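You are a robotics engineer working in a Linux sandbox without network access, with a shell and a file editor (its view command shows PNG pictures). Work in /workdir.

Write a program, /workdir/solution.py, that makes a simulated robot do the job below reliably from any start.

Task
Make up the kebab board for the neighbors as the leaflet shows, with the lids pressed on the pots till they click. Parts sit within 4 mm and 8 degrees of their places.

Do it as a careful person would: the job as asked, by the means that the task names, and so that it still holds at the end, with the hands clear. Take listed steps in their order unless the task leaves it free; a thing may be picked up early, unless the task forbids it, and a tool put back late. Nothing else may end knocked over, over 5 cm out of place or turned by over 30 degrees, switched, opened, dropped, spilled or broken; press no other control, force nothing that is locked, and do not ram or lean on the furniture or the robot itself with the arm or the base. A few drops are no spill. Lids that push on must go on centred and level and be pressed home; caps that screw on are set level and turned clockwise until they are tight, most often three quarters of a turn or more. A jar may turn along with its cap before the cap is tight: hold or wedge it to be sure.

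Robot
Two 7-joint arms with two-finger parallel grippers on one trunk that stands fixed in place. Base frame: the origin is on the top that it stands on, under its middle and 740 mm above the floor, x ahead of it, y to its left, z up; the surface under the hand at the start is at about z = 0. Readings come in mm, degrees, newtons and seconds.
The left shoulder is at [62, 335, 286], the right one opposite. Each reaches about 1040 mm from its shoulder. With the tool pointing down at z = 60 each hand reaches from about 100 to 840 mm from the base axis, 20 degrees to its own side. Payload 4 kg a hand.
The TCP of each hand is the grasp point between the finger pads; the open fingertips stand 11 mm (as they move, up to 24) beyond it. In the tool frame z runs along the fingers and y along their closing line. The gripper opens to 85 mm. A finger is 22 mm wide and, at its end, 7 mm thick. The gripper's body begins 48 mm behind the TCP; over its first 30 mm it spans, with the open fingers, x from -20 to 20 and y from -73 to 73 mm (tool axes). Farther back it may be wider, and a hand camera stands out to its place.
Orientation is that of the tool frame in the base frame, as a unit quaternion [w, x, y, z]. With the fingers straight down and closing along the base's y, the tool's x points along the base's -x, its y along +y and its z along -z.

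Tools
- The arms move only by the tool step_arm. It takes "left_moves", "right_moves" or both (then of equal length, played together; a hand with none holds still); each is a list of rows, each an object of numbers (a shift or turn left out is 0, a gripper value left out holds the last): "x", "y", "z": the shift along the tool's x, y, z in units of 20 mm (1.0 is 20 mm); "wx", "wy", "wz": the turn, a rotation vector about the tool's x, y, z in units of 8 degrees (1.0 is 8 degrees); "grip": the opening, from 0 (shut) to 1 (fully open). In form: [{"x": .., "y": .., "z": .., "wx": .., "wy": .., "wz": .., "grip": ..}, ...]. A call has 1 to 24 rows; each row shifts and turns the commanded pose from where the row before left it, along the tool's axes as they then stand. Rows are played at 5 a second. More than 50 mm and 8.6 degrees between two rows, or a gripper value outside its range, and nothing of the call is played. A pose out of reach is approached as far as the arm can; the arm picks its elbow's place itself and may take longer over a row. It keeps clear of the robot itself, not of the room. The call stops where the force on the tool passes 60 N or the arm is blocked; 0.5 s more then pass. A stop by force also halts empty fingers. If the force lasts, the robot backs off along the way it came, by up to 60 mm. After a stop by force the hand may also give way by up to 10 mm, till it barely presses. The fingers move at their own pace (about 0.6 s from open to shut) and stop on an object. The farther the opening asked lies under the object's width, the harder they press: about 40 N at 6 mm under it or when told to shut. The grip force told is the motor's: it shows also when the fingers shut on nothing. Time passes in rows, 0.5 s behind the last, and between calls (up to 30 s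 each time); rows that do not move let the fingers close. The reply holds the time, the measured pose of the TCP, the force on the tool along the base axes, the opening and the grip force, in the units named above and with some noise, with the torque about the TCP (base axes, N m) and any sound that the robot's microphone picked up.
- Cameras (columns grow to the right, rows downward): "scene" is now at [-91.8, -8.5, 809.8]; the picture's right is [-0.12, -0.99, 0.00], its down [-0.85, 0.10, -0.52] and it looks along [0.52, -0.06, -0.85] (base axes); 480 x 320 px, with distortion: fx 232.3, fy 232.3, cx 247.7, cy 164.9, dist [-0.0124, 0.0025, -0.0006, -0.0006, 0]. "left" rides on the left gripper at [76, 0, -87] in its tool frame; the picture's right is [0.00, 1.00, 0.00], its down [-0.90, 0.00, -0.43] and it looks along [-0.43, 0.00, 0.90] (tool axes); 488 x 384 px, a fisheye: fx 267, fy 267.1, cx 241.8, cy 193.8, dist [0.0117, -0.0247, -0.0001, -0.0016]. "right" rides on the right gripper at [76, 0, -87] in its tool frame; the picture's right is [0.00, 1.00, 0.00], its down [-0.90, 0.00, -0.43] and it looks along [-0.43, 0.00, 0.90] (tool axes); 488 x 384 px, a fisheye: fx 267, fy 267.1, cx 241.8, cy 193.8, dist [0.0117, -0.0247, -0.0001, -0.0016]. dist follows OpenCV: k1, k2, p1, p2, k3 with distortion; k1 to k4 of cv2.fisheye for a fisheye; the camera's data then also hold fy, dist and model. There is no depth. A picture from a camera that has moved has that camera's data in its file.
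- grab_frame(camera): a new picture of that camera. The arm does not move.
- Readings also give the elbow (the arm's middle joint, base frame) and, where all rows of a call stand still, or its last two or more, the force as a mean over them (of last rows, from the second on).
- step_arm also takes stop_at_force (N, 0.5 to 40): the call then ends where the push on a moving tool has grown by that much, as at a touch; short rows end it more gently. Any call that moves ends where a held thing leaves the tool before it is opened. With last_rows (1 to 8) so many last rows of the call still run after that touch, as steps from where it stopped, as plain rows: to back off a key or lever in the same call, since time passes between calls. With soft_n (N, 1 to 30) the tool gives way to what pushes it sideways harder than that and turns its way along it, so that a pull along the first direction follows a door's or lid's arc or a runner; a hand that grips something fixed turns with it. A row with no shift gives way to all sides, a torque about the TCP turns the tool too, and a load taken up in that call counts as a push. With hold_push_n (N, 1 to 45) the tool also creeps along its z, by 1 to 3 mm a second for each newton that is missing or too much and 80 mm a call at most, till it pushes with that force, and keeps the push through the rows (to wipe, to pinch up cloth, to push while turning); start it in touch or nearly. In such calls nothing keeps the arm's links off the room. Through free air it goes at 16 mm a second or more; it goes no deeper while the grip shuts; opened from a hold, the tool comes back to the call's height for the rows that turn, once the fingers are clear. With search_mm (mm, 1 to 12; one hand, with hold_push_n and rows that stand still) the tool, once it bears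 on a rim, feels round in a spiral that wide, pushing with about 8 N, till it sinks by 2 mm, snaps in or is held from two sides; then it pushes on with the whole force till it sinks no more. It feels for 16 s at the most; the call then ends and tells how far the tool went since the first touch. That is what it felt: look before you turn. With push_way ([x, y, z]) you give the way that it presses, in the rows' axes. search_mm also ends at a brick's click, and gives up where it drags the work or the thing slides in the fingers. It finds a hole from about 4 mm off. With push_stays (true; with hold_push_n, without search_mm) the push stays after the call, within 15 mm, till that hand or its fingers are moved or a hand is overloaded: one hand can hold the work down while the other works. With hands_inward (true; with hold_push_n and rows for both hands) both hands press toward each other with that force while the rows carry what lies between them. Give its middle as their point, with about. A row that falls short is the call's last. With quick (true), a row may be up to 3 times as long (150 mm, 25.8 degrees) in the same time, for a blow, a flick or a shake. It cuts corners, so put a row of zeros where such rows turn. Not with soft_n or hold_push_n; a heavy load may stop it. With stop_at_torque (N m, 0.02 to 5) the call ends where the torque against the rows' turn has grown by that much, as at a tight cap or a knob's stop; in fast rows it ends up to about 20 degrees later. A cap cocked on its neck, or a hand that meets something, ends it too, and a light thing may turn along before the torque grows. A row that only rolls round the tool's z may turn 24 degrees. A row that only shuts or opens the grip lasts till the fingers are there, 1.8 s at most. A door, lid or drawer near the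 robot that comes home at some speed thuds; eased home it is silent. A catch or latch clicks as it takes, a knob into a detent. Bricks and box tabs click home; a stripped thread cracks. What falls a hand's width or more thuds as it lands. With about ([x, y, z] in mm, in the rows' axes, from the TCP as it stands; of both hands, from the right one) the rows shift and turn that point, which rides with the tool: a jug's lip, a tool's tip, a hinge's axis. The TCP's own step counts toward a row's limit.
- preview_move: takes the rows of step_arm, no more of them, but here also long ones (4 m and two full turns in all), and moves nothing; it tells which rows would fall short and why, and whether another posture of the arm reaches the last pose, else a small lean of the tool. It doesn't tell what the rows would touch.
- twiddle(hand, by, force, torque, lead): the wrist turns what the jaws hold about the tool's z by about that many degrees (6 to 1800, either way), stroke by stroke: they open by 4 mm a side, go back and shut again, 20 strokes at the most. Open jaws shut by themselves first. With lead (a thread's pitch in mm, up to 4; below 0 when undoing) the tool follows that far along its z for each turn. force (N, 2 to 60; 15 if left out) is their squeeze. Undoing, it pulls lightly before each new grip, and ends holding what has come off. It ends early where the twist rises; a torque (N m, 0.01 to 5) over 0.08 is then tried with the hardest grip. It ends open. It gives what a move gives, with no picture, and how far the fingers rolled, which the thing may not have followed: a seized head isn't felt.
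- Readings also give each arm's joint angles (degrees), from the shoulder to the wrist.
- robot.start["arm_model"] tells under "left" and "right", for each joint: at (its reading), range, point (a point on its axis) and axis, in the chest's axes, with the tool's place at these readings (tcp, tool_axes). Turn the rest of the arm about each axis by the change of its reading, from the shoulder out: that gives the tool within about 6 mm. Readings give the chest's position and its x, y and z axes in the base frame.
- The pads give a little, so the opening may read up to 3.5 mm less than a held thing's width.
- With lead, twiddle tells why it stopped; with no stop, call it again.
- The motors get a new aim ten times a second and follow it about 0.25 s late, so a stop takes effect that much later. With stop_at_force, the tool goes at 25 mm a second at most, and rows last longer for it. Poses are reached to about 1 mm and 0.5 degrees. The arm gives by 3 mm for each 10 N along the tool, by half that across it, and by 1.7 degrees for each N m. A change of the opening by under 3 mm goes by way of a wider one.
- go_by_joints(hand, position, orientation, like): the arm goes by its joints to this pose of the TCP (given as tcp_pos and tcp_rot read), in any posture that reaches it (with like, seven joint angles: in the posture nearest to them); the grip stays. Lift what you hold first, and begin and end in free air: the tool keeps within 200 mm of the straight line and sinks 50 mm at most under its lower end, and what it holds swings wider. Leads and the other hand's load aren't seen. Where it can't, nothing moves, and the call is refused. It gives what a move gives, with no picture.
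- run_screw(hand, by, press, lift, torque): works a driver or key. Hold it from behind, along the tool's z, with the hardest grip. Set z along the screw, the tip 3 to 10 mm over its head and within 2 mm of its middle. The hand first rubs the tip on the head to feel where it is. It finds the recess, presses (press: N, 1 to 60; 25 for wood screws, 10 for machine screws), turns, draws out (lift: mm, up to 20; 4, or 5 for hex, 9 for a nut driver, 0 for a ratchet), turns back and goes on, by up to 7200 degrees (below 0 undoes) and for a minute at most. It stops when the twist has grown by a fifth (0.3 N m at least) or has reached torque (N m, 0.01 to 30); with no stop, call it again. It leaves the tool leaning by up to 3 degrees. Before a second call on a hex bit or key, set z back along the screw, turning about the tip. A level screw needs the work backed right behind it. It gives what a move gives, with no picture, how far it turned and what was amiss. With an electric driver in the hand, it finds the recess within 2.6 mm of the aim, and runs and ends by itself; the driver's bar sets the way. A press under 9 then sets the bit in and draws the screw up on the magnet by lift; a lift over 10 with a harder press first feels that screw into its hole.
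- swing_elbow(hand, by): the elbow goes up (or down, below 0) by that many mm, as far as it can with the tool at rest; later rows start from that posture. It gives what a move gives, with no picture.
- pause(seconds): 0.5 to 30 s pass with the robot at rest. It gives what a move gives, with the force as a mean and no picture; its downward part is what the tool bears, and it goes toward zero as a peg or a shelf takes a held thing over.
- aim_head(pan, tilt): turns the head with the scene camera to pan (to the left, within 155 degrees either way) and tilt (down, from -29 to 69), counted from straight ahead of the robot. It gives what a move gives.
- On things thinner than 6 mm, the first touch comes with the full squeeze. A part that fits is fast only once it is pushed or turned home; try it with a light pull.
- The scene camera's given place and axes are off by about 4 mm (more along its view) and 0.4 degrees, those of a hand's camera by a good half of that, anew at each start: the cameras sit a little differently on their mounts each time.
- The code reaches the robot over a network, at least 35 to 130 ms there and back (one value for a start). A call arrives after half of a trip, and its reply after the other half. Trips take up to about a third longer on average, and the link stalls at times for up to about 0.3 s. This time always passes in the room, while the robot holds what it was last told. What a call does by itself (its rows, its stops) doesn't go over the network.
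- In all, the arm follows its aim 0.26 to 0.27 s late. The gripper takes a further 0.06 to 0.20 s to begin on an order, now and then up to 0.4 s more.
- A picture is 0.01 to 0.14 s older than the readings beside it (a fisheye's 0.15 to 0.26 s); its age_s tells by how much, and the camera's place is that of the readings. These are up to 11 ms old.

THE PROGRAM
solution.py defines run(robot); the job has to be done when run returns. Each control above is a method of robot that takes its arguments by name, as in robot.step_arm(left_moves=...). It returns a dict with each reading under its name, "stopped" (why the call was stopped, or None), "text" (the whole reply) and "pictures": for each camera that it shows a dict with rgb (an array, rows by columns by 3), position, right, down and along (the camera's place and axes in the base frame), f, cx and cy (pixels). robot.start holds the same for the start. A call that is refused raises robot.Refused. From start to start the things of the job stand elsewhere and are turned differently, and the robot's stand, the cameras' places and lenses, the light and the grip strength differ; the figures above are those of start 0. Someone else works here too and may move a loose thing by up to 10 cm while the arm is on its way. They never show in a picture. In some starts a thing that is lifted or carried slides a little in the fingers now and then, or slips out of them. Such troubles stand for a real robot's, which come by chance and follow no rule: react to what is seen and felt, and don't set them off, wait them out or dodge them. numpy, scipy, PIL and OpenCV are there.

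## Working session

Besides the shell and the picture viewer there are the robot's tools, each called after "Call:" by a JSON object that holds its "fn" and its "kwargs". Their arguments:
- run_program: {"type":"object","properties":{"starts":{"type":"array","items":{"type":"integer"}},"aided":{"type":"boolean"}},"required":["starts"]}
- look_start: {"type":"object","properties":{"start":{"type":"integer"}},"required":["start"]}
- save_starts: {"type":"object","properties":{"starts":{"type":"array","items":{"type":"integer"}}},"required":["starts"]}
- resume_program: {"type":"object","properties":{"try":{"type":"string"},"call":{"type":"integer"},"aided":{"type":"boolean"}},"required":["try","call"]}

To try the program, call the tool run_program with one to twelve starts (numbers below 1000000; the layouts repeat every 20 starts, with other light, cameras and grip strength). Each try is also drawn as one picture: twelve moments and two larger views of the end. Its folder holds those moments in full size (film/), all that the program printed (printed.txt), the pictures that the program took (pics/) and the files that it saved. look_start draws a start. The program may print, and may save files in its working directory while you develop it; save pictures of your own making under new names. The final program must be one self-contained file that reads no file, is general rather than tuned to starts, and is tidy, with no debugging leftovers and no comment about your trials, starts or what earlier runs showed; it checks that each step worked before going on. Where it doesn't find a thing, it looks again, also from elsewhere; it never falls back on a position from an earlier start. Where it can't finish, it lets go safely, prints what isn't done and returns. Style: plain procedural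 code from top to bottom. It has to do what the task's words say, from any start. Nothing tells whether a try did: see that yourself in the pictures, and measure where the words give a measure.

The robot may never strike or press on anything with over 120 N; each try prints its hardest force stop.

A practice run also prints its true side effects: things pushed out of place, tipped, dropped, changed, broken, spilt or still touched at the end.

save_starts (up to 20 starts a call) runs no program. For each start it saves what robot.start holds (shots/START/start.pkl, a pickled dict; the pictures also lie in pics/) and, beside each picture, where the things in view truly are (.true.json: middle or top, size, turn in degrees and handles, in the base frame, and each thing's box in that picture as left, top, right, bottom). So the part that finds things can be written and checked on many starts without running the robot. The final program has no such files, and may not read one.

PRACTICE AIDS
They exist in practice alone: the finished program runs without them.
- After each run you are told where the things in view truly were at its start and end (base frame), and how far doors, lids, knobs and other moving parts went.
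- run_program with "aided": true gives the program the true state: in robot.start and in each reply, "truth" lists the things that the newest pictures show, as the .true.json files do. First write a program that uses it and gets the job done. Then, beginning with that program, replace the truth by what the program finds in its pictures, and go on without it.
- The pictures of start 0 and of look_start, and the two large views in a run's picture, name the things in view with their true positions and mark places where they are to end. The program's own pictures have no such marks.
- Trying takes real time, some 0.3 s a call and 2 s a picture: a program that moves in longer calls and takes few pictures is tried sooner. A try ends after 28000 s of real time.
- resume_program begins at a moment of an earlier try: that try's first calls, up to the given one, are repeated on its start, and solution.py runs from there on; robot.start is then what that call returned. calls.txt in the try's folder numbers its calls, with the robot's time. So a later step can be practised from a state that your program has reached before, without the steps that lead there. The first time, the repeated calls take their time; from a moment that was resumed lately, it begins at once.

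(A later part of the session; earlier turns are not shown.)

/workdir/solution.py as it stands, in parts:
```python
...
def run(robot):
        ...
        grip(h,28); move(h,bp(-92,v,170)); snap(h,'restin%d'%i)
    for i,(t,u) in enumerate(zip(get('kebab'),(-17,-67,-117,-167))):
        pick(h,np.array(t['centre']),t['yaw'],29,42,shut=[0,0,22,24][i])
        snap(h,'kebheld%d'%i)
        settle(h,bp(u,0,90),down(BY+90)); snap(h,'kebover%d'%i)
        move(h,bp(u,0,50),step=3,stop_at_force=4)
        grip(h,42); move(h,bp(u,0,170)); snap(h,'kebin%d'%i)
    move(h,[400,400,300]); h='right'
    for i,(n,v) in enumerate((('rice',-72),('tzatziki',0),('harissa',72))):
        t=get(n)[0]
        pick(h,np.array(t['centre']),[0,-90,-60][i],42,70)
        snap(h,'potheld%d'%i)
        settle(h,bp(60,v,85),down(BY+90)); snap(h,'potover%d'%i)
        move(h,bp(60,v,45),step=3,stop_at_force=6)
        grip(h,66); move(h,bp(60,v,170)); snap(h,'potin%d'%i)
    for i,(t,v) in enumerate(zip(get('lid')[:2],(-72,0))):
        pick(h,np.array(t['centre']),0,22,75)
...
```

View /workdir/out/b.png

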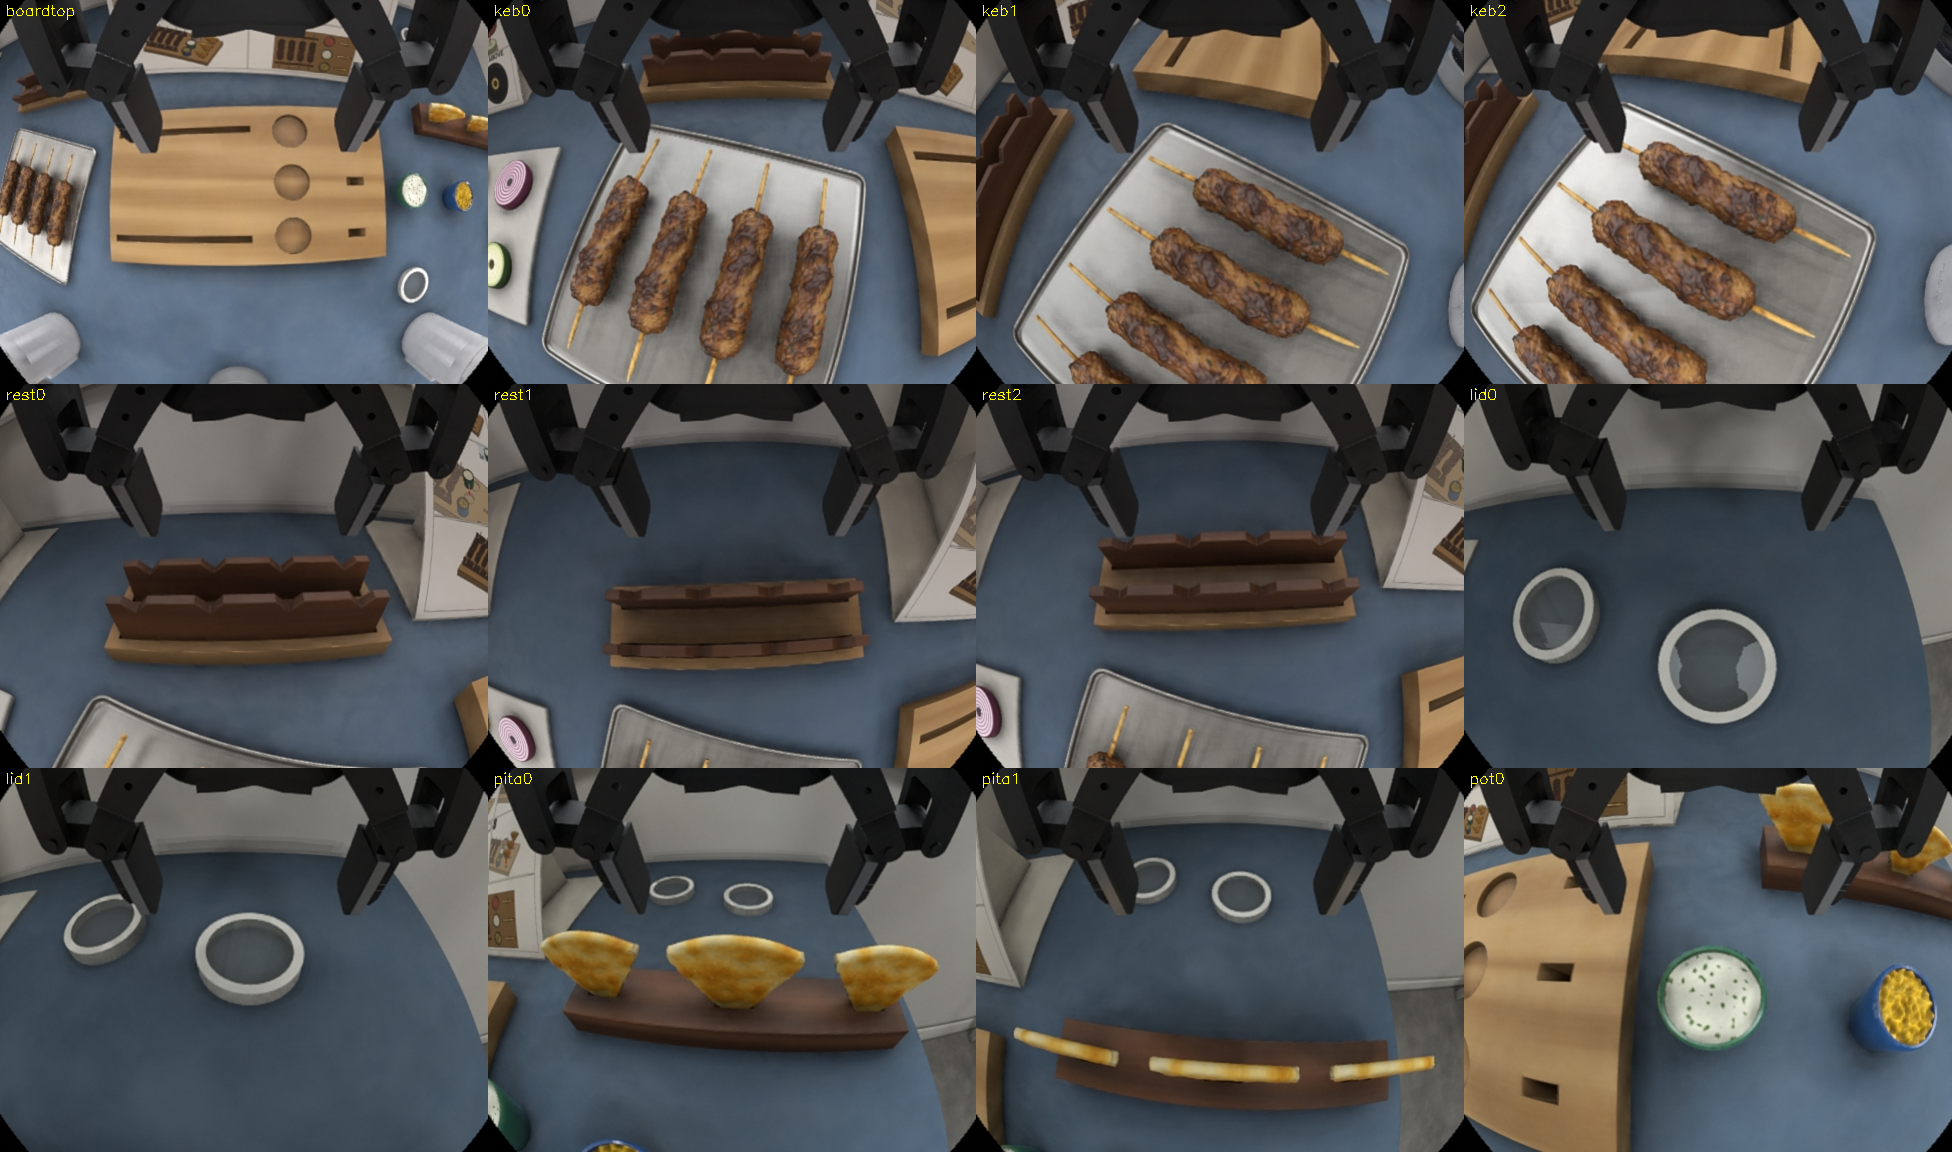

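View /workdir/out/a.png

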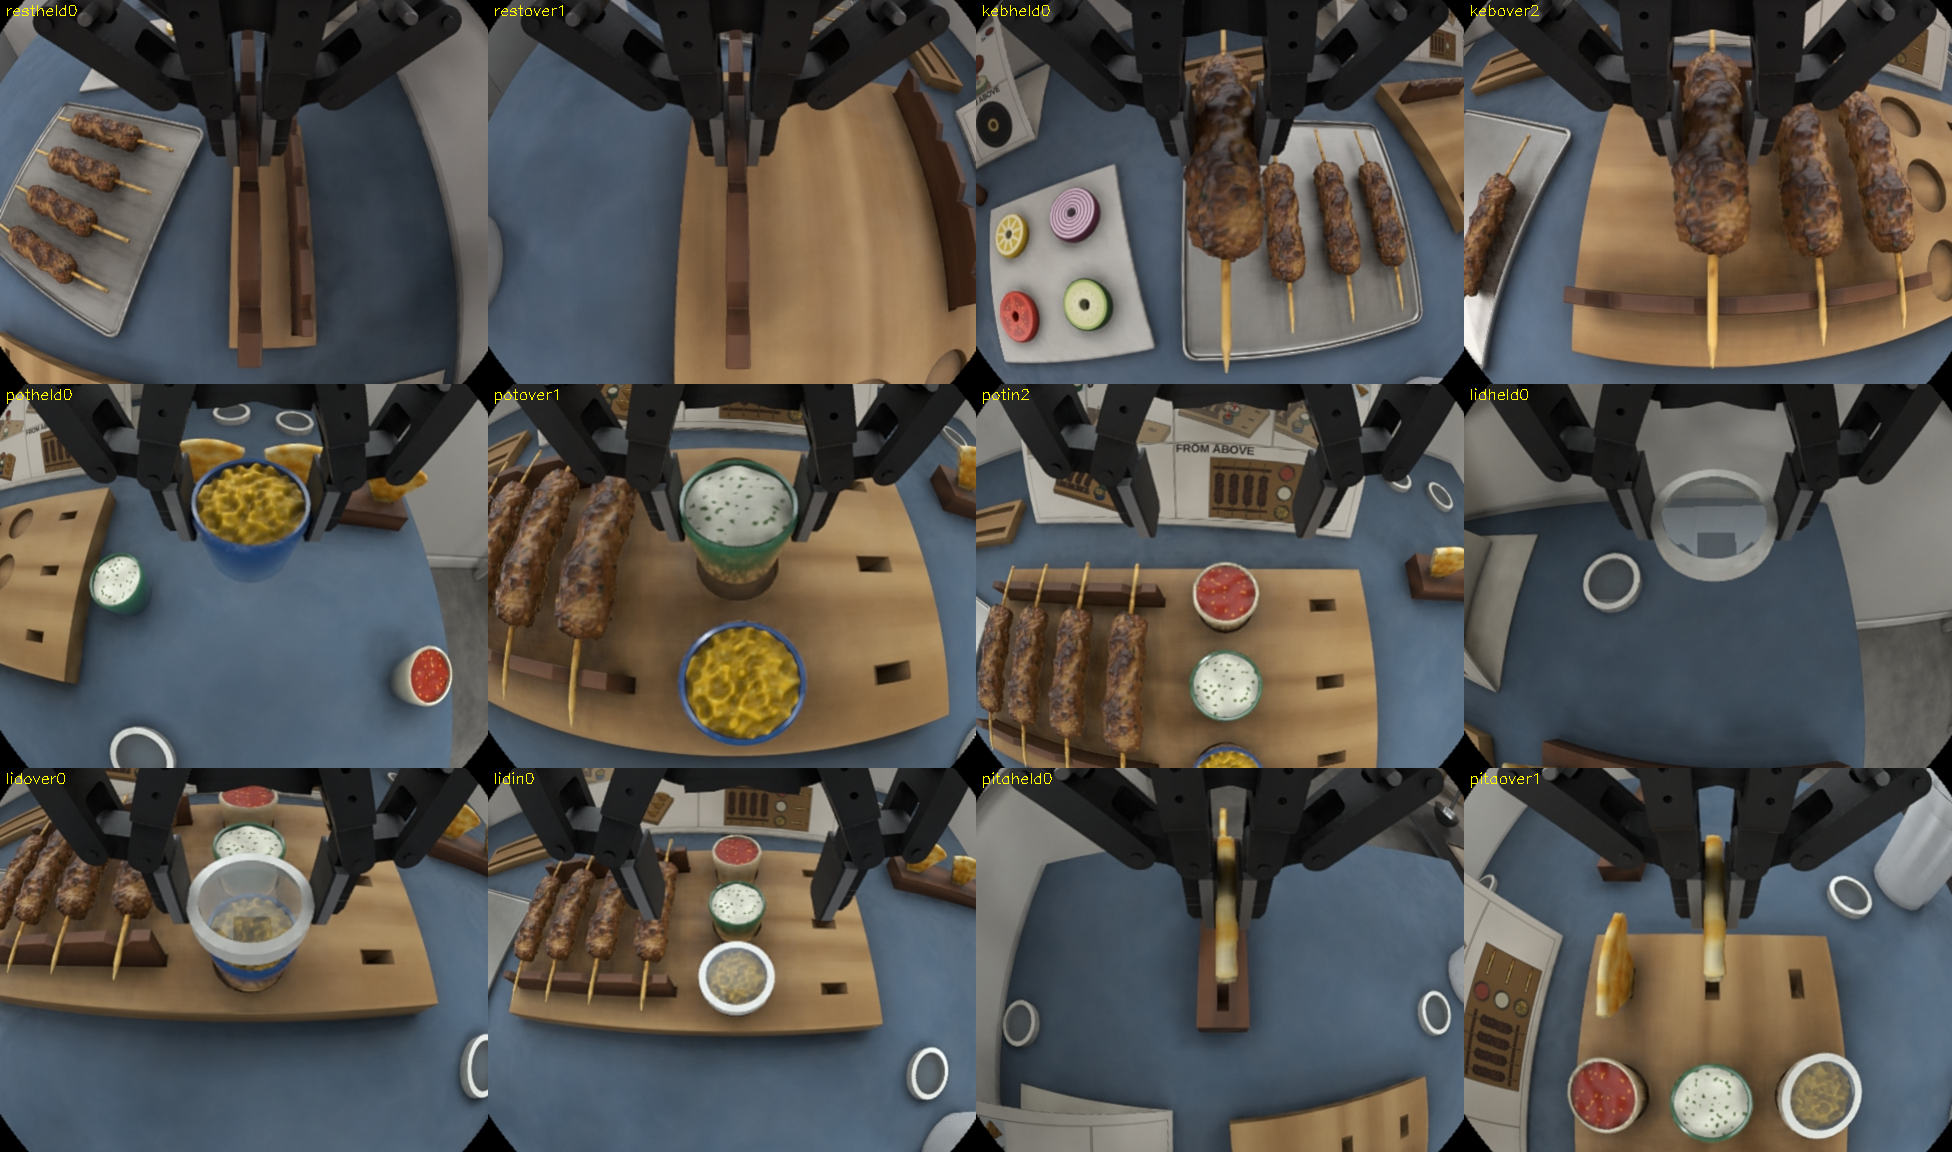

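```bash
cd /workdir; python3 - <<'E'
import pickle,json,numpy as np
s=pickle.load(open('shots/0/start.pkl','rb'))
print([k for k in s])
for h in ('left','right'):
    print(h,s['arm_model'][h])
for i in range(20):
    s=pickle.load(open(f'shots/{i}/start.pkl','rb'))
    print(i,np.round(s['left_tcp_pos']),np.round(s['left_tcp_rot'],2),np.round(s['left_joint angles']).astype(int),np.round(s['right_tcp_pos']),np.round(s['right_tcp_rot'],2),np.round(s['right_joint angles']).astype(int),s['head pan, tilt'])
E
```

```text
['stopped', 'text', 't', 'left_tcp_pos', 'left_tcp_rot', 'left_ft_force', 'left_torque', 'left_finger_gap', 'left_grip_force', 'left_joint angles', 'left_elbow', 'right_tcp_pos', 'right_tcp_rot', 'right_ft_force', 'right_torque', 'right_finger_gap', 'right_grip_force', 'right_joint angles', 'right_elbow', 'chest position', 'chest axes', 'head pan, tilt', 'pictures', 'arm_model']
left {'at': [20.01, 27.38, -22.39, 82.04, 10.57, 72.65, 136.7], 'range': [[-175.0, 175.0], [-126.0, 126.0], [-175.0, 175.0], [2.0, 145.0], [-175.0, 175.0], [-117.0, 117.0], [-175.0, 175.0]], 'point': [[60.0, 330.0, -128.3], [61.8, 335.1, 0.0], [154.9, 307.9, 186.8], [241.8, 270.0, 374.8], [382.6, 128.8, 313.7], [456.1, 59.4, 282.1], [456.0, 59.2, 114.7]], 'axis': [[0.0, 0.0, -1.0], [0.3422, 0.9396, 0.0], [0.4322, -0.1574, 0.888], [0.6341, 0.7531, -0.1752], [0.6948, -0.6544, -0.2982], [0.6856, 0.728, -0.0001], [0.0, 0.0, -1.0]], 'slides': [False, False, False, False, False, False, False], 'tcp': [456.0, 59.2, -27.4], 'tool_axes': [[-1.0, -0.0004, 0.0], [-0.0004, 1.0, 0.0], [0.0, 0.0, -1.0]]}
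right {'at': [-42.2, 41.49, -85.33, 95.31, 41.72, 82.88, 132.13], 'range': [[-175.0, 175.0], [-126.0, 126.0], [-175.0, 175.0], [2.0, 145.0], [-175.0, 175.0], [-117.0, 117.0], [-175.0, 175.0]], 'point': [[60.0, -330.0, -128.3], [56.4, -334.0, 0.0], [155.4, -432.3, 157.6], [255.4, -522.3, 319.4], [391.1, -365.4, 298.0], [461.5, -287.4, 285.0], [461.5, -287.2, 117.5]], 'axis': [[0.0, 0.0, 1.0], [0.6717, 0.7409, 0.0], [-0.4908, 0.4449, -0.7491], [-0.4985, 0.5617, 0.6603], [-0.6661, -0.7357, 0.123], [-0.7413, 0.6712, -0.0003], [-0.0008, -0.0005, 1.0]], 'slides': [False, False, False, False, False, False, False], 'tcp': [461.6, -287.1, -24.5], 'tool_axes': [[-1.0, 0.0005, -0.0008], [0.0005, 1.0, 0.0005], [0.0008, 0.0005, -1.0]]}
0 [456.  59. 258.] [0. 0. 1. 0.] [ 20  27 -22  82  11  73 137] [ 462. -287.  261.] [0. 0. 1. 0.] [-42  42 -85  95  42  83 132] [-7.1, 58.7]
1 [543. -12. 291.] [0. 0. 1. 0.] [ 32  42  -8  49   6  90 142] [ 487. -526.  287.] [ 0. -0.  1.  0.] [  -1   25   37   82  -15   78 -142] [-22.0, 61.8]
2 [480. 503. 297.] [0. 0. 1. 0.] [  11   26   52   84  -20   80 -138] [376.  -2. 334.] [0. 0. 1. 0.] [ 46  20  -1  77   0  83 134] [11.4, 54.1]
3 [421. 184. 333.] [0. 0. 1. 0.] [ -1  13 -29  88   6  80 152] [ 435. -149.  266.] [ 0. -0.  1.  0.] [ -2  21 -38  93  14  70 141] [1.1, 62.0]
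4 [372. -59. 267.] [0. 0. 1. 0.] [ 54  28   4  78  -2  75 131] [ 411. -550.  310.] [0. 0. 1. 0.] [  -9   16   31   89   -8   77 -139] [-22.9, 59.6]
5 [430. 162. 287.] [0. 0. 1. 0.] [-10  21 -47  92  16  74 140] [ 470. -272.  254.] [0. 0. 1. 0.] [-29  27 -55  94  23  71 150] [0.0, 67.2]
6 [450.  97. 247.] [0. 0. 1. 0.] [ 12  25 -28  88  12  69 138] [ 446. -399.  291.] [0. 0. 1. 0.] [  32   17   56   96  -14   74 -154] [-1.7, 63.2]
7 [375.  26. 261.] [0. 0. 1. 0.] [ 25  22 -26  90  10  70 126] [ 426. -461.  352.] [0. 0. 1. 0.] [  27   15   61   88  -13   85 -145] [-13.6, 58.4]
8 [413. 201. 343.] [0. 0. 1. 0.] [-28  19 -66  89  18  84 141] [ 419. -190.  323.] [0. 0. 1. 0.] [-22  19 -58  90  16  80 142] [2.7, 59.9]
9 [448. 104. 254.] [0. 0. 1. 0.] [ 12  24 -27  89  11  70 140] [ 464. -283.  250.] [0. 0. 1. 0.] [-32  26 -56  96  23  70 151] [0.7, 61.7]
10 [479. 256. 272.] [ 0. -0.  1.  0.] [-31  32 -66  90  29  77 142] [ 436. -146.  285.] [0. 0. 1. 0.] [ -2  21 -39  90  13  74 141] [10.5, 62.0]
11 [542. -45. 345.] [0. 0. 1. 0.] [ 39  47   4  29  -3 105 143] [ 448. -486.  265.] [0. 0. 1. 0.] [   8   20   42   95  -14   71 -143] [-13.5, 60.5]
12 [488. 239. 248.] [ 0. -0.  1. -0.] [-15  25 -39  91  17  69 152] [ 493. -230.  257.] [0. 0. 1. 0.] [-24  32 -59  89  28  75 141] [10.6, 67.0]
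13 [540.  63. 320.] [ 0. -0.  1. -0.] [ 15  37 -30  56  18  91 140] [ 457. -295.  255.] [0. 0. 1. 0.] [-44  42 -87  97  43  83 132] [0.4, 61.7]
14 [421. 186. 298.] [0. 0. 1. 0.] [ -4  15 -33  94   8  74 150] [ 496. -221.  249.] [0. 0. 1. 0.] [-18  31 -51  89  24  72 144] [3.6, 63.8]
15 [376.  -6. 275.] [ 0. -0.  1.  0.] [ 33  24 -20  84   8  74 126] [ 414. -544.  290.] [0. 0. 1. 0.] [  -8   16   31   92   -9   74 -139] [-17.0, 58.4]
16 [373. -46. 276.] [0. 0. 1. 0.] [ 52  26   4  78  -2  76 131] [ 426. -602.  301.] [0. 0. 1. 0.] [ -24   21   19   82   -7   78 -137] [-14.1, 61.9]
17 [452.  87. 246.] [0. 0. 1. 0.] [ 15  26 -25  87  11  69 138] [ 467. -402.  267.] [ 0. -0.  1.  0.] [  40   32   79   96  -32   79 -136] [-9.8, 57.6]
18 [376.   4. 353.] [0. 0. 1. 0.] [ 52  19   9  74  -3  86 137] [ 403. -491.  289.] [0. 0. 1. 0.] [   4   12   37   98   -8   72 -146] [-3.3, 63.1]
19 [430. 163. 351.] [0. 0. 1. 0.] [  0  16 -32  83   8  84 148] [ 427. -171.  334.] [0. 0. 1. 0.] [-11  18 -47  86  13  81 144] [4.8, 64.5]
```

```bash
mkdir -p /workdir/src; cd /workdir; cat > src/a_geometry.py <<'E'
"""Makes up the kebab board: rests, kebabs, pots, lids and pitas, in the leaflet's order.

Lengths are in mm and angles in degrees. A pose is a 4 x 4 matrix in the base frame.
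"""
import cv2
import numpy as np
from numpy.linalg import inv, norm
from scipy import ndimage
from scipy.spatial import ConvexHull
from scipy.spatial.transform import Rotation


# ---------------------------------------------------------------- geometry

def pose(position=(0, 0, 0), turn=(0, 0, 0)):
    result = np.eye(4)
    result[:3, :3] = cv2.Rodrigues(np.radians(np.array(turn, float)))[0]
    result[:3, 3] = position
    return result


def level(position, yaw=0):
    return pose(position, (0, 0, yaw))


def put(frame, points):
    return np.asarray(points, float) @ frame[:3, :3].T + frame[:3, 3]


def raised(frame, height):
    return pose((0, 0, height)) @ frame


def turn_of(frame):
    return Rotation.from_matrix(frame[..., :3, :3]).as_rotvec(degrees=True)


def apart(a, b):
    return norm(a[:3, 3] - b[:3, 3])


def angle(a, b):
    return np.degrees(np.arccos(np.clip(a @ b, -1, 1)))


def unit(vectors):
    return vectors / (norm(vectors, axis=-1, keepdims=True) + 1e-9)


def rectangle(length, width, x=0, y=0):
    return np.array([(-1, -1), (1, -1), (1, 1), (-1, 1)]) * (length / 2, width / 2) + (x, y)


def circle(radius, x=0, y=0, count=36):
    around = np.arange(count) * 2 * np.pi / count
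    return radius * np.c_[np.cos(around), np.sin(around)] + (x, y)


def prism(polygon, low, high):
    return np.array([(x, y, z) for z in (low, high) for x, y in polygon])


def planes_of(corners):
    """The faces of the corners' convex hull, as rows of outward normal and offset."""
    return np.unique(ConvexHull(corners).equations.round(5), axis=0)


def distance(points, planes):
    return (points @ planes[:, :3].T + planes[:, 3]).max(-1)


def hidden(eye, points, solids, margin=1.5):
    """Tells which points lie behind one of the solids as seen from the eye."""
    result = np.zeros(points.shape[:-1], bool)
    for planes in solids:
        rate = (points - eye) @ planes[:, :3].T + 1e-9
        cross = (margin - planes[:, 3] - planes[:, :3] @ eye) / rate
        enter = np.where(rate < 0, cross, 0).max(-1)
        result |= enter < np.where(rate > 0, cross, 1).min(-1)
    return result


def border(polygon, z, face, step):
    """Samples of a flat face's edge: point, tangent and the normals of the two faces that meet."""
    rows = []
    for a, b in zip(polygon, np.roll(polygon, -1, 0)):
        count = max(1, round(norm(b - a) / step))
        x, y = unit(b - a)
        for share in (np.arange(count) + 0.5) / count:
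            rows.append([(*(a + share * (b - a)), z), (x, y, 0), (y, -x, 0), (0, 0, face)])
    return np.array(rows)


def slab_edges(polygon, thickness, step):
    """Edge samples of a slab that stands in the x-z plane."""
    rows = [*border(polygon, thickness / 2, 1, step), *border(polygon, -thickness / 2, -1, step)]
    sides = unit(np.roll(polygon, -1, 0) - polygon) @ [(0, -1), (1, 0)]
    for corner, before, after in zip(polygon, np.roll(sides, 1, 0), sides):
        if angle(before, after) > 25:
            for z in np.linspace(-0.3, 0.3, 4) * thickness:
                rows.append([(*corner, z), (0, 0, 1), (*before, 0), (*after, 0)])
    return put(ON_EDGE, rows)


# ---------------------------------------------------------------- the kit

ON_EDGE = pose(turn=(90, 0, 0))
NOTCHES = [(x + side * 8.7, 23 if side else 14) for x in (75, 25, -25, -75) for side in (1, 0, -1)]
REST = np.array([(-96, -23), (96, -23), (96, 23), *NOTCHES, (-96, 23)], float)
ARC = circle(75, 0, -37.5, 72)[12:25]
PITA = np.array([(0, -37.5), *ARC])
BOARD_HOLES = [rectangle(194.3, 9.6, -92, v) for v in (-75, 75)]
BOARD_HOLES += [circle(24.7, 60, v, 24) for v in (-72, 0, 72)]
BOARD_HOLES += [rectangle(26.7, 11.9, 152.2, v) for v in (-72, 0, 72)]
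LEAFLET_SLOPE = pose(turn=(0, -60, 0))

POT = dict(
    hulls=[np.r_[prism(circle(26.5, count=12), 15, 21), prism(circle(22, count=12), -21, 0)]],
    edges=np.r_[border(circle(26.4), 21, 1, 5), border(circle(23.6)[::-1], 21, 1, 5)],
    spins=range(0, 360, 15), width=52.2, opening=70, tip=0.5, depth=9, height=21)
KINDS = {
    'rest': dict(
        hulls=[prism(rectangle(192, 8), -23, 23)], edges=slab_edges(REST, 8, 7),
        seated_edges=slab_edges(np.maximum(REST, (-96, -11)), 8, 7),
        spins=(0, 180), width=8, opening=28, tip=-1, depth=12, height=31),
    'kebab': dict(
        hulls=[prism(rectangle(112, 29), -13, 14), prism(rectangle(200, 4), -2, 2)],
        spins=(0,), width=29, opening=44, tip=-10.5, depth=9, height=16),
    'rice': POT, 'tzatziki': POT, 'harissa': POT,
    'lid': dict(
        hulls=[prism(circle(29.4, count=12), -5, 5)],
        edges=np.r_[border(circle(29.5), 5, 1, 5), border(circle(23.9)[::-1], 5, 1, 5),
                    border(circle(29.5), -5, -1, 5)],
        spins=range(0, 360, 15), width=58.7, opening=75, tip=-2.2, depth=7, height=5),
    'pita': dict(
        hulls=[put(ON_EDGE, prism([PITA[0], *ARC[::3]], -4.5, 4.5))], edges=slab_edges(PITA, 9, 5),
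        seated_edges=slab_edges(np.array([(-11, -19), (11, -19), *ARC]), 9, 5),
        spins=(0, 180), width=9, opening=30, tip=9, depth=18, height=47),
    'board': dict(
        hulls=[prism(rectangle(400, 220), 0, 28)],
        edges=np.concatenate([border(rectangle(400, 220), 28, 1, 12), border(rectangle(400, 220), 0, -1, 12)]
                             + [border(hole[::-1], 28, 1, 9) for hole in BOARD_HOLES])),
    'leaflet': dict(
        hulls=[np.array([(x, y, z) for y in (-210, 210) for x, z in ((0, 0), (153, 265), (240, 0))])],
        edges=put(LEAFLET_SLOPE, border(rectangle(306, 420, 153), 0, 1, 12))),
}

# The leaflet's steps, each with its place on the board. The skewers' points lie on the rice's side.
STEPS = [('rest', level((-92, v, 39))) for v in (75, -75)]
STEPS += [('kebab', level((u, 0, 56), 90)) for u in (-17, -67, -117, -167)]
STEPS += [(kind, level((60, v, 40))) for kind, v in (('rice', -72), ('tzatziki', 0), ('harissa', 72))]
STEPS += [('lid', level((60, v, 59))) for v in (-72, 0, 72)]
STEPS += [('pita', level((152.2, v, 47))) for v in (72, 0, -72)]


def kebab_outline(eye):
    """Points and tangents of a kebab's outline as seen from an eye given in the kebab's frame."""
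    rows = []
    for side in (-1, 1):
        rows += [(x, 0, side * 14.2, 1, 0) for x in range(-40, 41, 8)]
        rows += [(x, 0, side * 2, 1, 0) for x in (*range(-87, -60, 4), *range(63, 100, 4))]
        rows += [(x, 0, side * (x + 102) / 7, 1, side / 7) for x in (-97, -94, -91)]
        rows += [(side * 42, side * 14.5 * np.cos(a), 14.5 * np.sin(a), -side * np.sin(a), np.cos(a))
                 for a in np.radians([-70, -55, -40, -25, 25, 40, 55, 70])]
    rows += [(100, 0, y, 0, 1) for y in (-0.7, 0, 0.7)]
    x, forward, sideways, run, rise = np.array(rows).T[..., None]
    axis = np.array([1.0, 0, 0])
    sight = unit(x * axis - eye)
    across = unit(np.cross(axis, sight))
    along = np.cross(sight, across)
    return x * axis + forward * along + sideways * across, run * along + rise * across


def outline(kind, eye, seated):
    """Points and tangents of the edges that face an eye given in the thing's frame."""
    if kind == 'kebab':
        return kebab_outline(eye)
    edges = KINDS[kind].get('seated_edges' if seated else 'edges', KINDS[kind]['edges'])
    facing = ((eye - edges[:, :1]) * edges[:, 2:]).sum(-1) > 0
    return edges[facing.any(1), 0], edges[facing.any(1), 1]


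def solids_of(kind, place):
    return [planes_of(put(place, hull)) for hull in KINDS[kind]['hulls']]


# ---------------------------------------------------------------- the robot's shape

HANDS = ('left', 'right')
SHOULDER = {'left': np.array([60, 330, 286.0]), 'right': np.array([60, -330, 286.0])}
UPPER_ARM, FOREARM, WRIST, OPEN = 421, 314, 310, 85
DOWN = pose(turn=(0, 180, 0))
CAMERA_MOUNT = pose((76, 0, -87), (0, -25.5, 0)) @ pose(turn=(0, 0, 90))


def tool_pose(position, yaw, lean=0):
    """A hand that points down and leans away from its camera's side; at yaw 0 that side faces the robot."""
    return level(position, yaw) @ pose(turn=(0, -lean, 0)) @ DOWN


def fingertip(gap):
    return np.interp(gap, (0, 30, 45, 60, 72, 85), (23.9, 23.6, 21.9, 19, 15.6, 10.9))


def gripper_solids(tool, gap):
    tip, y = fingertip(gap), gap / 2
    finger = [(y, tip), (y + 7.5, tip), (y + 15, tip - 20), (y + 15, tip - 42), (y, tip - 42)]
    links = [(y + 1, tip - 41), (y + 13, tip - 40), (y + 30, tip - 47), (66, tip - 84), (66, -100), (7, -100), (7, -76)]
    blocks = [[(a * half, b * y, z) for a in (-1, 1) for y, z in shape]
              for b in (-1, 1) for half, shape in ((11, finger), (19, links))]
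    blocks.append(prism(rectangle(76, 60), -100, -68))
    return [planes_of(put(tool, block)) for block in blocks]


def hand_balls(gap):
    """The hand, its camera and the wrist as balls (x, y, z, radius) in the tool frame."""
    tip, y = fingertip(gap), gap / 2
    balls = []
    for side in (-1, 1):
        balls += [(x, side * (y + 4), tip - 4, 4) for x in (-7, 0, 7)]
        balls += [(x, side * (y + out), tip - back, out) for x in (-5, 5) for out, back in ((6, 13), (8, 24), (8, 36))]
        balls += [(x, side * out, tip - back, 14) for x in (-6, 6) for out, back in ((y + 14, 54), (y / 2 + 35, 72), (52, 94))]
        balls += [(80, side * out, -97, 23) for out in (10, 32)]
    balls += [(0, 0, z, 42) for z in (-108, -140)] + [(45, 0, -130, 25)]
    balls += [(0, 0, z, 48) for z in range(-170, -WRIST - 1, -35)]
    return np.array(balls, float)

E
cat > src/b_fit.py <<'E'

# ---------------------------------------------------------------- measuring in pictures

def project(pic, points):
    """Pixels of points given in the camera's frame."""
    x, y, z = np.moveaxis(points, -1, 0)
    k = pic['dist']
    if pic['model'] == 'fisheye':
        radius = np.hypot(x, y) + 1e-9
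        off = np.minimum(np.arctan2(radius, z), 1.5)
        scale = off * np.polyval([*k[3::-1], 1], off ** 2) / radius
        u, v = x * scale, y * scale
    else:
        x, y = x / np.maximum(z, 1), y / np.maximum(z, 1)
        r2 = np.minimum(x * x + y * y, 4)
        scale = np.polyval([k[4], k[1], k[0], 1], r2)
        u = x * scale + 2 * k[2] * x * y + k[3] * (r2 + 2 * x * x)
        v = y * scale + 2 * k[3] * x * y + k[2] * (r2 + 2 * y * y)
    return np.stack([pic['cx'] + pic['f'] * u, pic['cy'] + pic['fy'] * v], -1)


def in_frame(pic, pixels):
    height, width = pic['rgb'].shape[:2]
    inside = (np.abs(pixels - (width / 2, height / 2)) < (width / 2 - 4, height / 2 - 4)).all(-1)
    return inside & (norm(pixels - (pic['cx'], pic['cy']), axis=-1) < 272)


def sample(image, pixels):
    return cv2.remap(image, pixels.astype(np.float32), None, cv2.INTER_LINEAR, borderMode=cv2.BORDER_REPLICATE)


def edge_strength(pic, pixels, normals, offsets):
    """How sharply the colour changes across each edge sample, at each offset in pixels."""
    line = pixels[:, None] + offsets[:, None] * normals[:, None]
    along = normals[:, None, ::-1] * (1, -1)
    colours = sum(sample(pic['smooth'], line + shift * along) for shift in (-1.5, 0, 1.5)) / 3
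    slope = ndimage.gaussian_filter1d(colours, 0.6 / PIXEL_STEP, 1, order=1, mode='nearest') / PIXEL_STEP
    base = ndimage.gaussian_filter1d(colours, 6 / PIXEL_STEP, 1, mode='nearest') + 20
    change = slope / base
    light = change.mean(-1, keepdims=True)
    return np.sqrt(light[..., 0] ** 2 + 3 * ((change - light) ** 2).sum(-1))


def edge_samples(kind, place, pic, pivot, mount, seated, blockers):
    """The visible edge samples: pixels, normals, and how twists of the thing and the camera shift them."""
    eye = pic['eye'] @ mount
    points, tangents = outline(kind, (inv(place) @ eye)[:3, 3], seated)
    to_camera = inv(eye)
    pixels = project(pic, put(to_camera @ place, points))
    seen = in_frame(pic, pixels) & ~hidden(eye[:3, 3], put(place, points), pic['blockers'] + blockers)
    points, pixels = points[seen], pixels[seen]
    along = project(pic, put(to_camera @ place, points + 0.2 * tangents[seen])) - pixels
    normals = unit(along[:, ::-1] * (1, -1))
    moved = [to_camera @ pivot @ nudge @ inv(pivot) @ place for nudge in NUDGES]
    moved += [inv(nudge) @ to_camera @ place for nudge in NUDGES]
    shifts = project(pic, np.array([put(frame, points) for frame in moved])) - pixels
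    return pixels, normals, (shifts * normals).sum(-1).T * 10, seen.mean()


def best_twist(strength, offsets, shifts):
    """Searches, coarse to fine, for the twist (in standard deviations) that lays most samples on edges."""
    random = np.random.default_rng(0)
    count, size = shifts.shape
    twists = np.r_[np.zeros((1, size)), random.normal(size=(1500, size))]
    for blur in (4, 2.5, 1.5, 1, 0.5):
        soft = ndimage.gaussian_filter1d(strength / (strength + 2 * WEAK_EDGE), blur / PIXEL_STEP / 2, 1)
        columns = np.clip((twists @ shifts.T - offsets[0]) / PIXEL_STEP + 0.5, 0, len(offsets) - 1).astype(int)
        score = soft[np.arange(count), columns].mean(1) - 0.004 * (twists ** 2).sum(1)
        best = twists[np.argsort(-score)[:20]]
        spread = np.linalg.cholesky(inv(3 * shifts.T @ shifts / count / blur ** 2 + 4 * np.eye(size)))
        twists = np.r_[best, np.repeat(best, 30, 0) + random.normal(size=(600, size)) @ spread.T]
    return best[0]


def fit(kind, place, pics, sigma, pivot=None, seated=False, blockers=(), mount_sigma=(0,) * 6):
    """Lays a thing's edges on the pictures' edges.

    sigma tells how far the pose may be off, along and about the pivot's axes. Gives the pose, the
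    share of visible edge samples that found an edge, the share that is visible, and the camera's correction.
    """
    pivot = place if pivot is None else pivot
    sigma = np.array([*sigma, *mount_sigma], float)
    free = sigma > 0
    twist = np.zeros(12)
    for reach in (None, 2.5, 2, 1.5, 0):
        found, mount = pivot @ pose(twist[:3], twist[3:6]) @ inv(pivot) @ place, pose(twist[6:9], twist[9:])
        views = [edge_samples(kind, found, pic, pivot, mount, seated, list(blockers)) for pic in pics]
        shifts = np.concatenate([view[2] for view in views])[:, free] * sigma[free]
        if len(shifts) < 12:
            return place, 0, 0, mount
        span = np.ceil(min(2.5 * norm(shifts, axis=1).max(), 60)) + 3 if reach is None else 8
        offsets = np.arange(-span, span + 0.01, PIXEL_STEP)
        strength = np.concatenate([edge_strength(pic, *view[:2], offsets)
                                   for pic, view in zip(pics, views) if len(view[0])])
        if reach is None:
            twist[free] = best_twist(strength, offsets, shifts) * sigma[free]
            continue
        left, middle, right = strength[:, :-2], strength[:, 1:-1], strength[:, 2:]
        peaks = middle * ((middle > left) & (middle >= right))
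        where = offsets[1:-1] + PIXEL_STEP / 2 * (left - right) / np.minimum(left - 2 * middle + right, -1e-6)
        worth = peaks / (peaks + WEAK_EDGE) * np.exp(-0.5 * (where / (reach or 1.2)) ** 2)
        if not reach:
            return found, worth.max(1).mean(), np.mean([view[3] for view in views]), mount
        miss = where[np.arange(len(where)), worth.argmax(1)]
        step = np.zeros(free.sum())
        for _ in range(5):
            weighted = shifts.T * worth.max(1) / (1 + ((miss - shifts @ step) / (0.4 * reach)) ** 2)
            step = np.linalg.solve(weighted @ shifts + np.eye(len(step)), weighted @ miss - twist[free] / sigma[free])
        twist[free] += step * sigma[free]


PIXEL_STEP = 0.5
WEAK_EDGE = 0.03
NUDGES = [pose(twist[:3], twist[3:]) for twist in 0.1 * np.eye(6)]

E
cat > dev/lib.py <<'E'
import sys,pickle,glob,json,time,os
for f in sorted(glob.glob('/workdir/src/[a-y]_*.py')): exec(compile(open(f).read(),f,'exec'))
np.set_printoptions(precision=2,suppress=True,linewidth=190)
NAMES={'serving board':'board','skewer rest':'rest','lamb kebab':'kebab','rice pot':'rice','tzatziki pot':'tzatziki','harissa pot':'harissa','pot lid':'lid','toasted pita':'pita'}
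def tpose(t):
    c=list(t['centre'])
    if t['name']=='serving board': c[2]=0
    return level(c,t.get('yaw',0))
def qpose(p,q):
    T=np.eye(4); T[:3,:3]=Rotation.from_quat([*q[1:],q[0]]).as_matrix(); T[:3,3]=p; return T
def draw(im,pic,kind,place,seated=False,col=(0,255,0),sc=2,blockers=()):
    px,n,_,_=edge_samples(kind,place,pic,place,np.eye(4),seated,list(blockers))
    for (u,v) in px: cv2.circle(im,(int((u+.5)*sc*8-4),int((v+.5)*sc*8-4)),8,col,-1,cv2.LINE_AA,3)
def big(pic,sc=2,g=0.8): return cv2.resize((255*(pic['rgb']/255.)**g).astype(np.uint8),None,fx=sc,fy=sc,interpolation=cv2.INTER_CUBIC)
def sheet(ims,nc,name='a',labels=None,flip=True):
    H=max(i.shape[0] for i in ims);W=max(i.shape[1] for i in ims); out=[]
    for k,i in enumerate(ims):
        if flip and abs(i.shape[0]/i.shape[1]-384/488)<0.003: i=i[::-1,::-1]
        c=np.zeros((H,W,3),np.uint8); c[:i.shape[0],:i.shape[1]]=i
        if labels: cv2.putText(c,labels[k],(4,14),0,0.45,(255,255,0),1)
        out.append(c)
    while len(out)%nc: out.append(out[0]*0)
    cv2.imwrite(f'/workdir/out/{name}.png',np.vstack([np.hstack(out[i:i+nc]) for i in range(0,len(out),nc)])[:,:,::-1])
def tw(T): return np.r_[T[:3,3],turn_of(T)]
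E
cat > dev/f1.py <<'E'
exec(open('/workdir/dev/lib.py').read())
def old(f,h,mount=np.eye(4)):
    d=pickle.load(open(f,'rb')); p=dict(d['pic']); r=d['r']
    p['tool']=qpose(r[h+'_tcp_pos'],r[h+'_tcp_rot']); p['eye']=p['tool']@CAMERA_MOUNT@mount
    p['smooth']=p['rgb'].astype(np.float32); p['blockers']=gripper_solids(p['tool'],r[h+'_finger_gap']); p['truth']=d['truth']; p['gap']=r[h+'_finger_gap']
    return p
M={}
if __name__=='__main__' or 1:
  for h in HANDS:
    for idx in ((0,3,6,9),range(15)):
        pics=[old(f'runs/005_start0/{h}{i}.pkl',h) for i in idx]
        t=time.time()
        B,q,v,m=fit('board',level((338,-12,0),-88.5),pics,(5,5,0,0,0,1),mount_sigma=(2,2,2,.4,.4,.4))
        print(h,tw(B),round(q,2),round(v,2),tw(m),round(time.time()-t,2))
    M[h]=m
ims=[];lab=[]
for n,h in (('restheld0','left'),('restover1','left'),('kebheld0','left'),('kebover2','left'),('potover1','right'),('lidover0','right'),('pitaover1','right'),('restin1','left'),('kebin3','left'),('potin2','right'),('lidin0','right'),('pitain2','right')):
    p=old(f'runs/006_start0/{n}.pkl',h,M[h]); im=big(p,1.3)
    tr=[t for t in p['truth'] if n[:3] in t['name'] and not (n[:3]=='pot' and 'lid' in t['name'])]
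    t=min(tr,key=lambda t:norm(t['centre']-p['tool'][:3,3])); k=NAMES[t['name']]; T=tpose(t)
    inh='in' not in n[-3:]
    if inh: F,q,v,_=fit(k,p['tool']@pose((2,0,-2),(0,3,0))@inv(p['tool'])@T,[p],(4,.3,4,.5,6,.5),pivot=p['tool'])
    else: F,q,v,_=fit(k,T@pose((2,2,0)),[p],(4,4,3,3,3,3),seated=True)
    print(n,tw(inv(T)@F),round(q,2),round(v,2))
    draw(im,p,k,F,not inh,sc=1.3); ims.append(im);lab.append(n)
sheet(ims,3,labels=lab)
E
python3 dev/f1.py
```

```text
left [333.7  -17.3    0.     0.     0.   -89.26] 0.88 0.89 [ 0.99  1.26 -1.49 -0.12  0.44  0.07] 0.34
left [333.7  -17.19   0.     0.     0.   -89.46] 0.87 0.86 [ 0.94  0.73 -1.7  -0.27  0.4   0.29] 1.28
right [333.77 -17.01   0.     0.     0.   -89.49] 0.88 0.88 [ 2.69 -0.61  1.23  0.03 -0.16 -0.13] 0.32
right [333.86 -17.06   0.     0.     0.   -89.43] 0.87 0.86 [ 2.85 -0.71  1.33  0.01 -0.19 -0.2 ] 1.06
restheld0 [-0.25 -0.57  0.02 -0.04  0.27 -0.02] 0.73 0.76
restover1 [ 0.33  0.02  0.55  0.03  0.32 -0.05] 0.72 0.73
kebheld0 [-1.02  0.46  1.48  0.22 -0.49  0.07] 0.63 0.77
kebover2 [-0.79 -0.14  1.27 -0.04 -0.6   0.57] 0.63 0.77
potover1 [ 0.86 -0.41  0.36  0.   -0.18 -0.01] 0.72 0.89
lidover0 [ 0.68  0.13  0.95  0.43 -0.14 -0.01] 0.77 0.92
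pitaover1 [-2.56  0.15  2.5  -0.02 -1.34 -0.08] 0.62 0.59
restin1 [ 0.14 -0.35  1.12 -0.65 -0.22 -0.28] 0.69 1.0
kebin3 [-0.88  0.71  0.18 -0.05 -1.14 -0.41] 0.74 1.0
potin2 [-0.11  0.1  -1.45 -0.11 -0.12  0.01] 0.87 1.0
lidin0 [-0.08 -0.    1.19 -0.23  0.4  -0.  ] 0.87 1.0
pitain2 [-0.04  0.65  1.54  0.3  -3.15  0.08] 0.72 1.0
```

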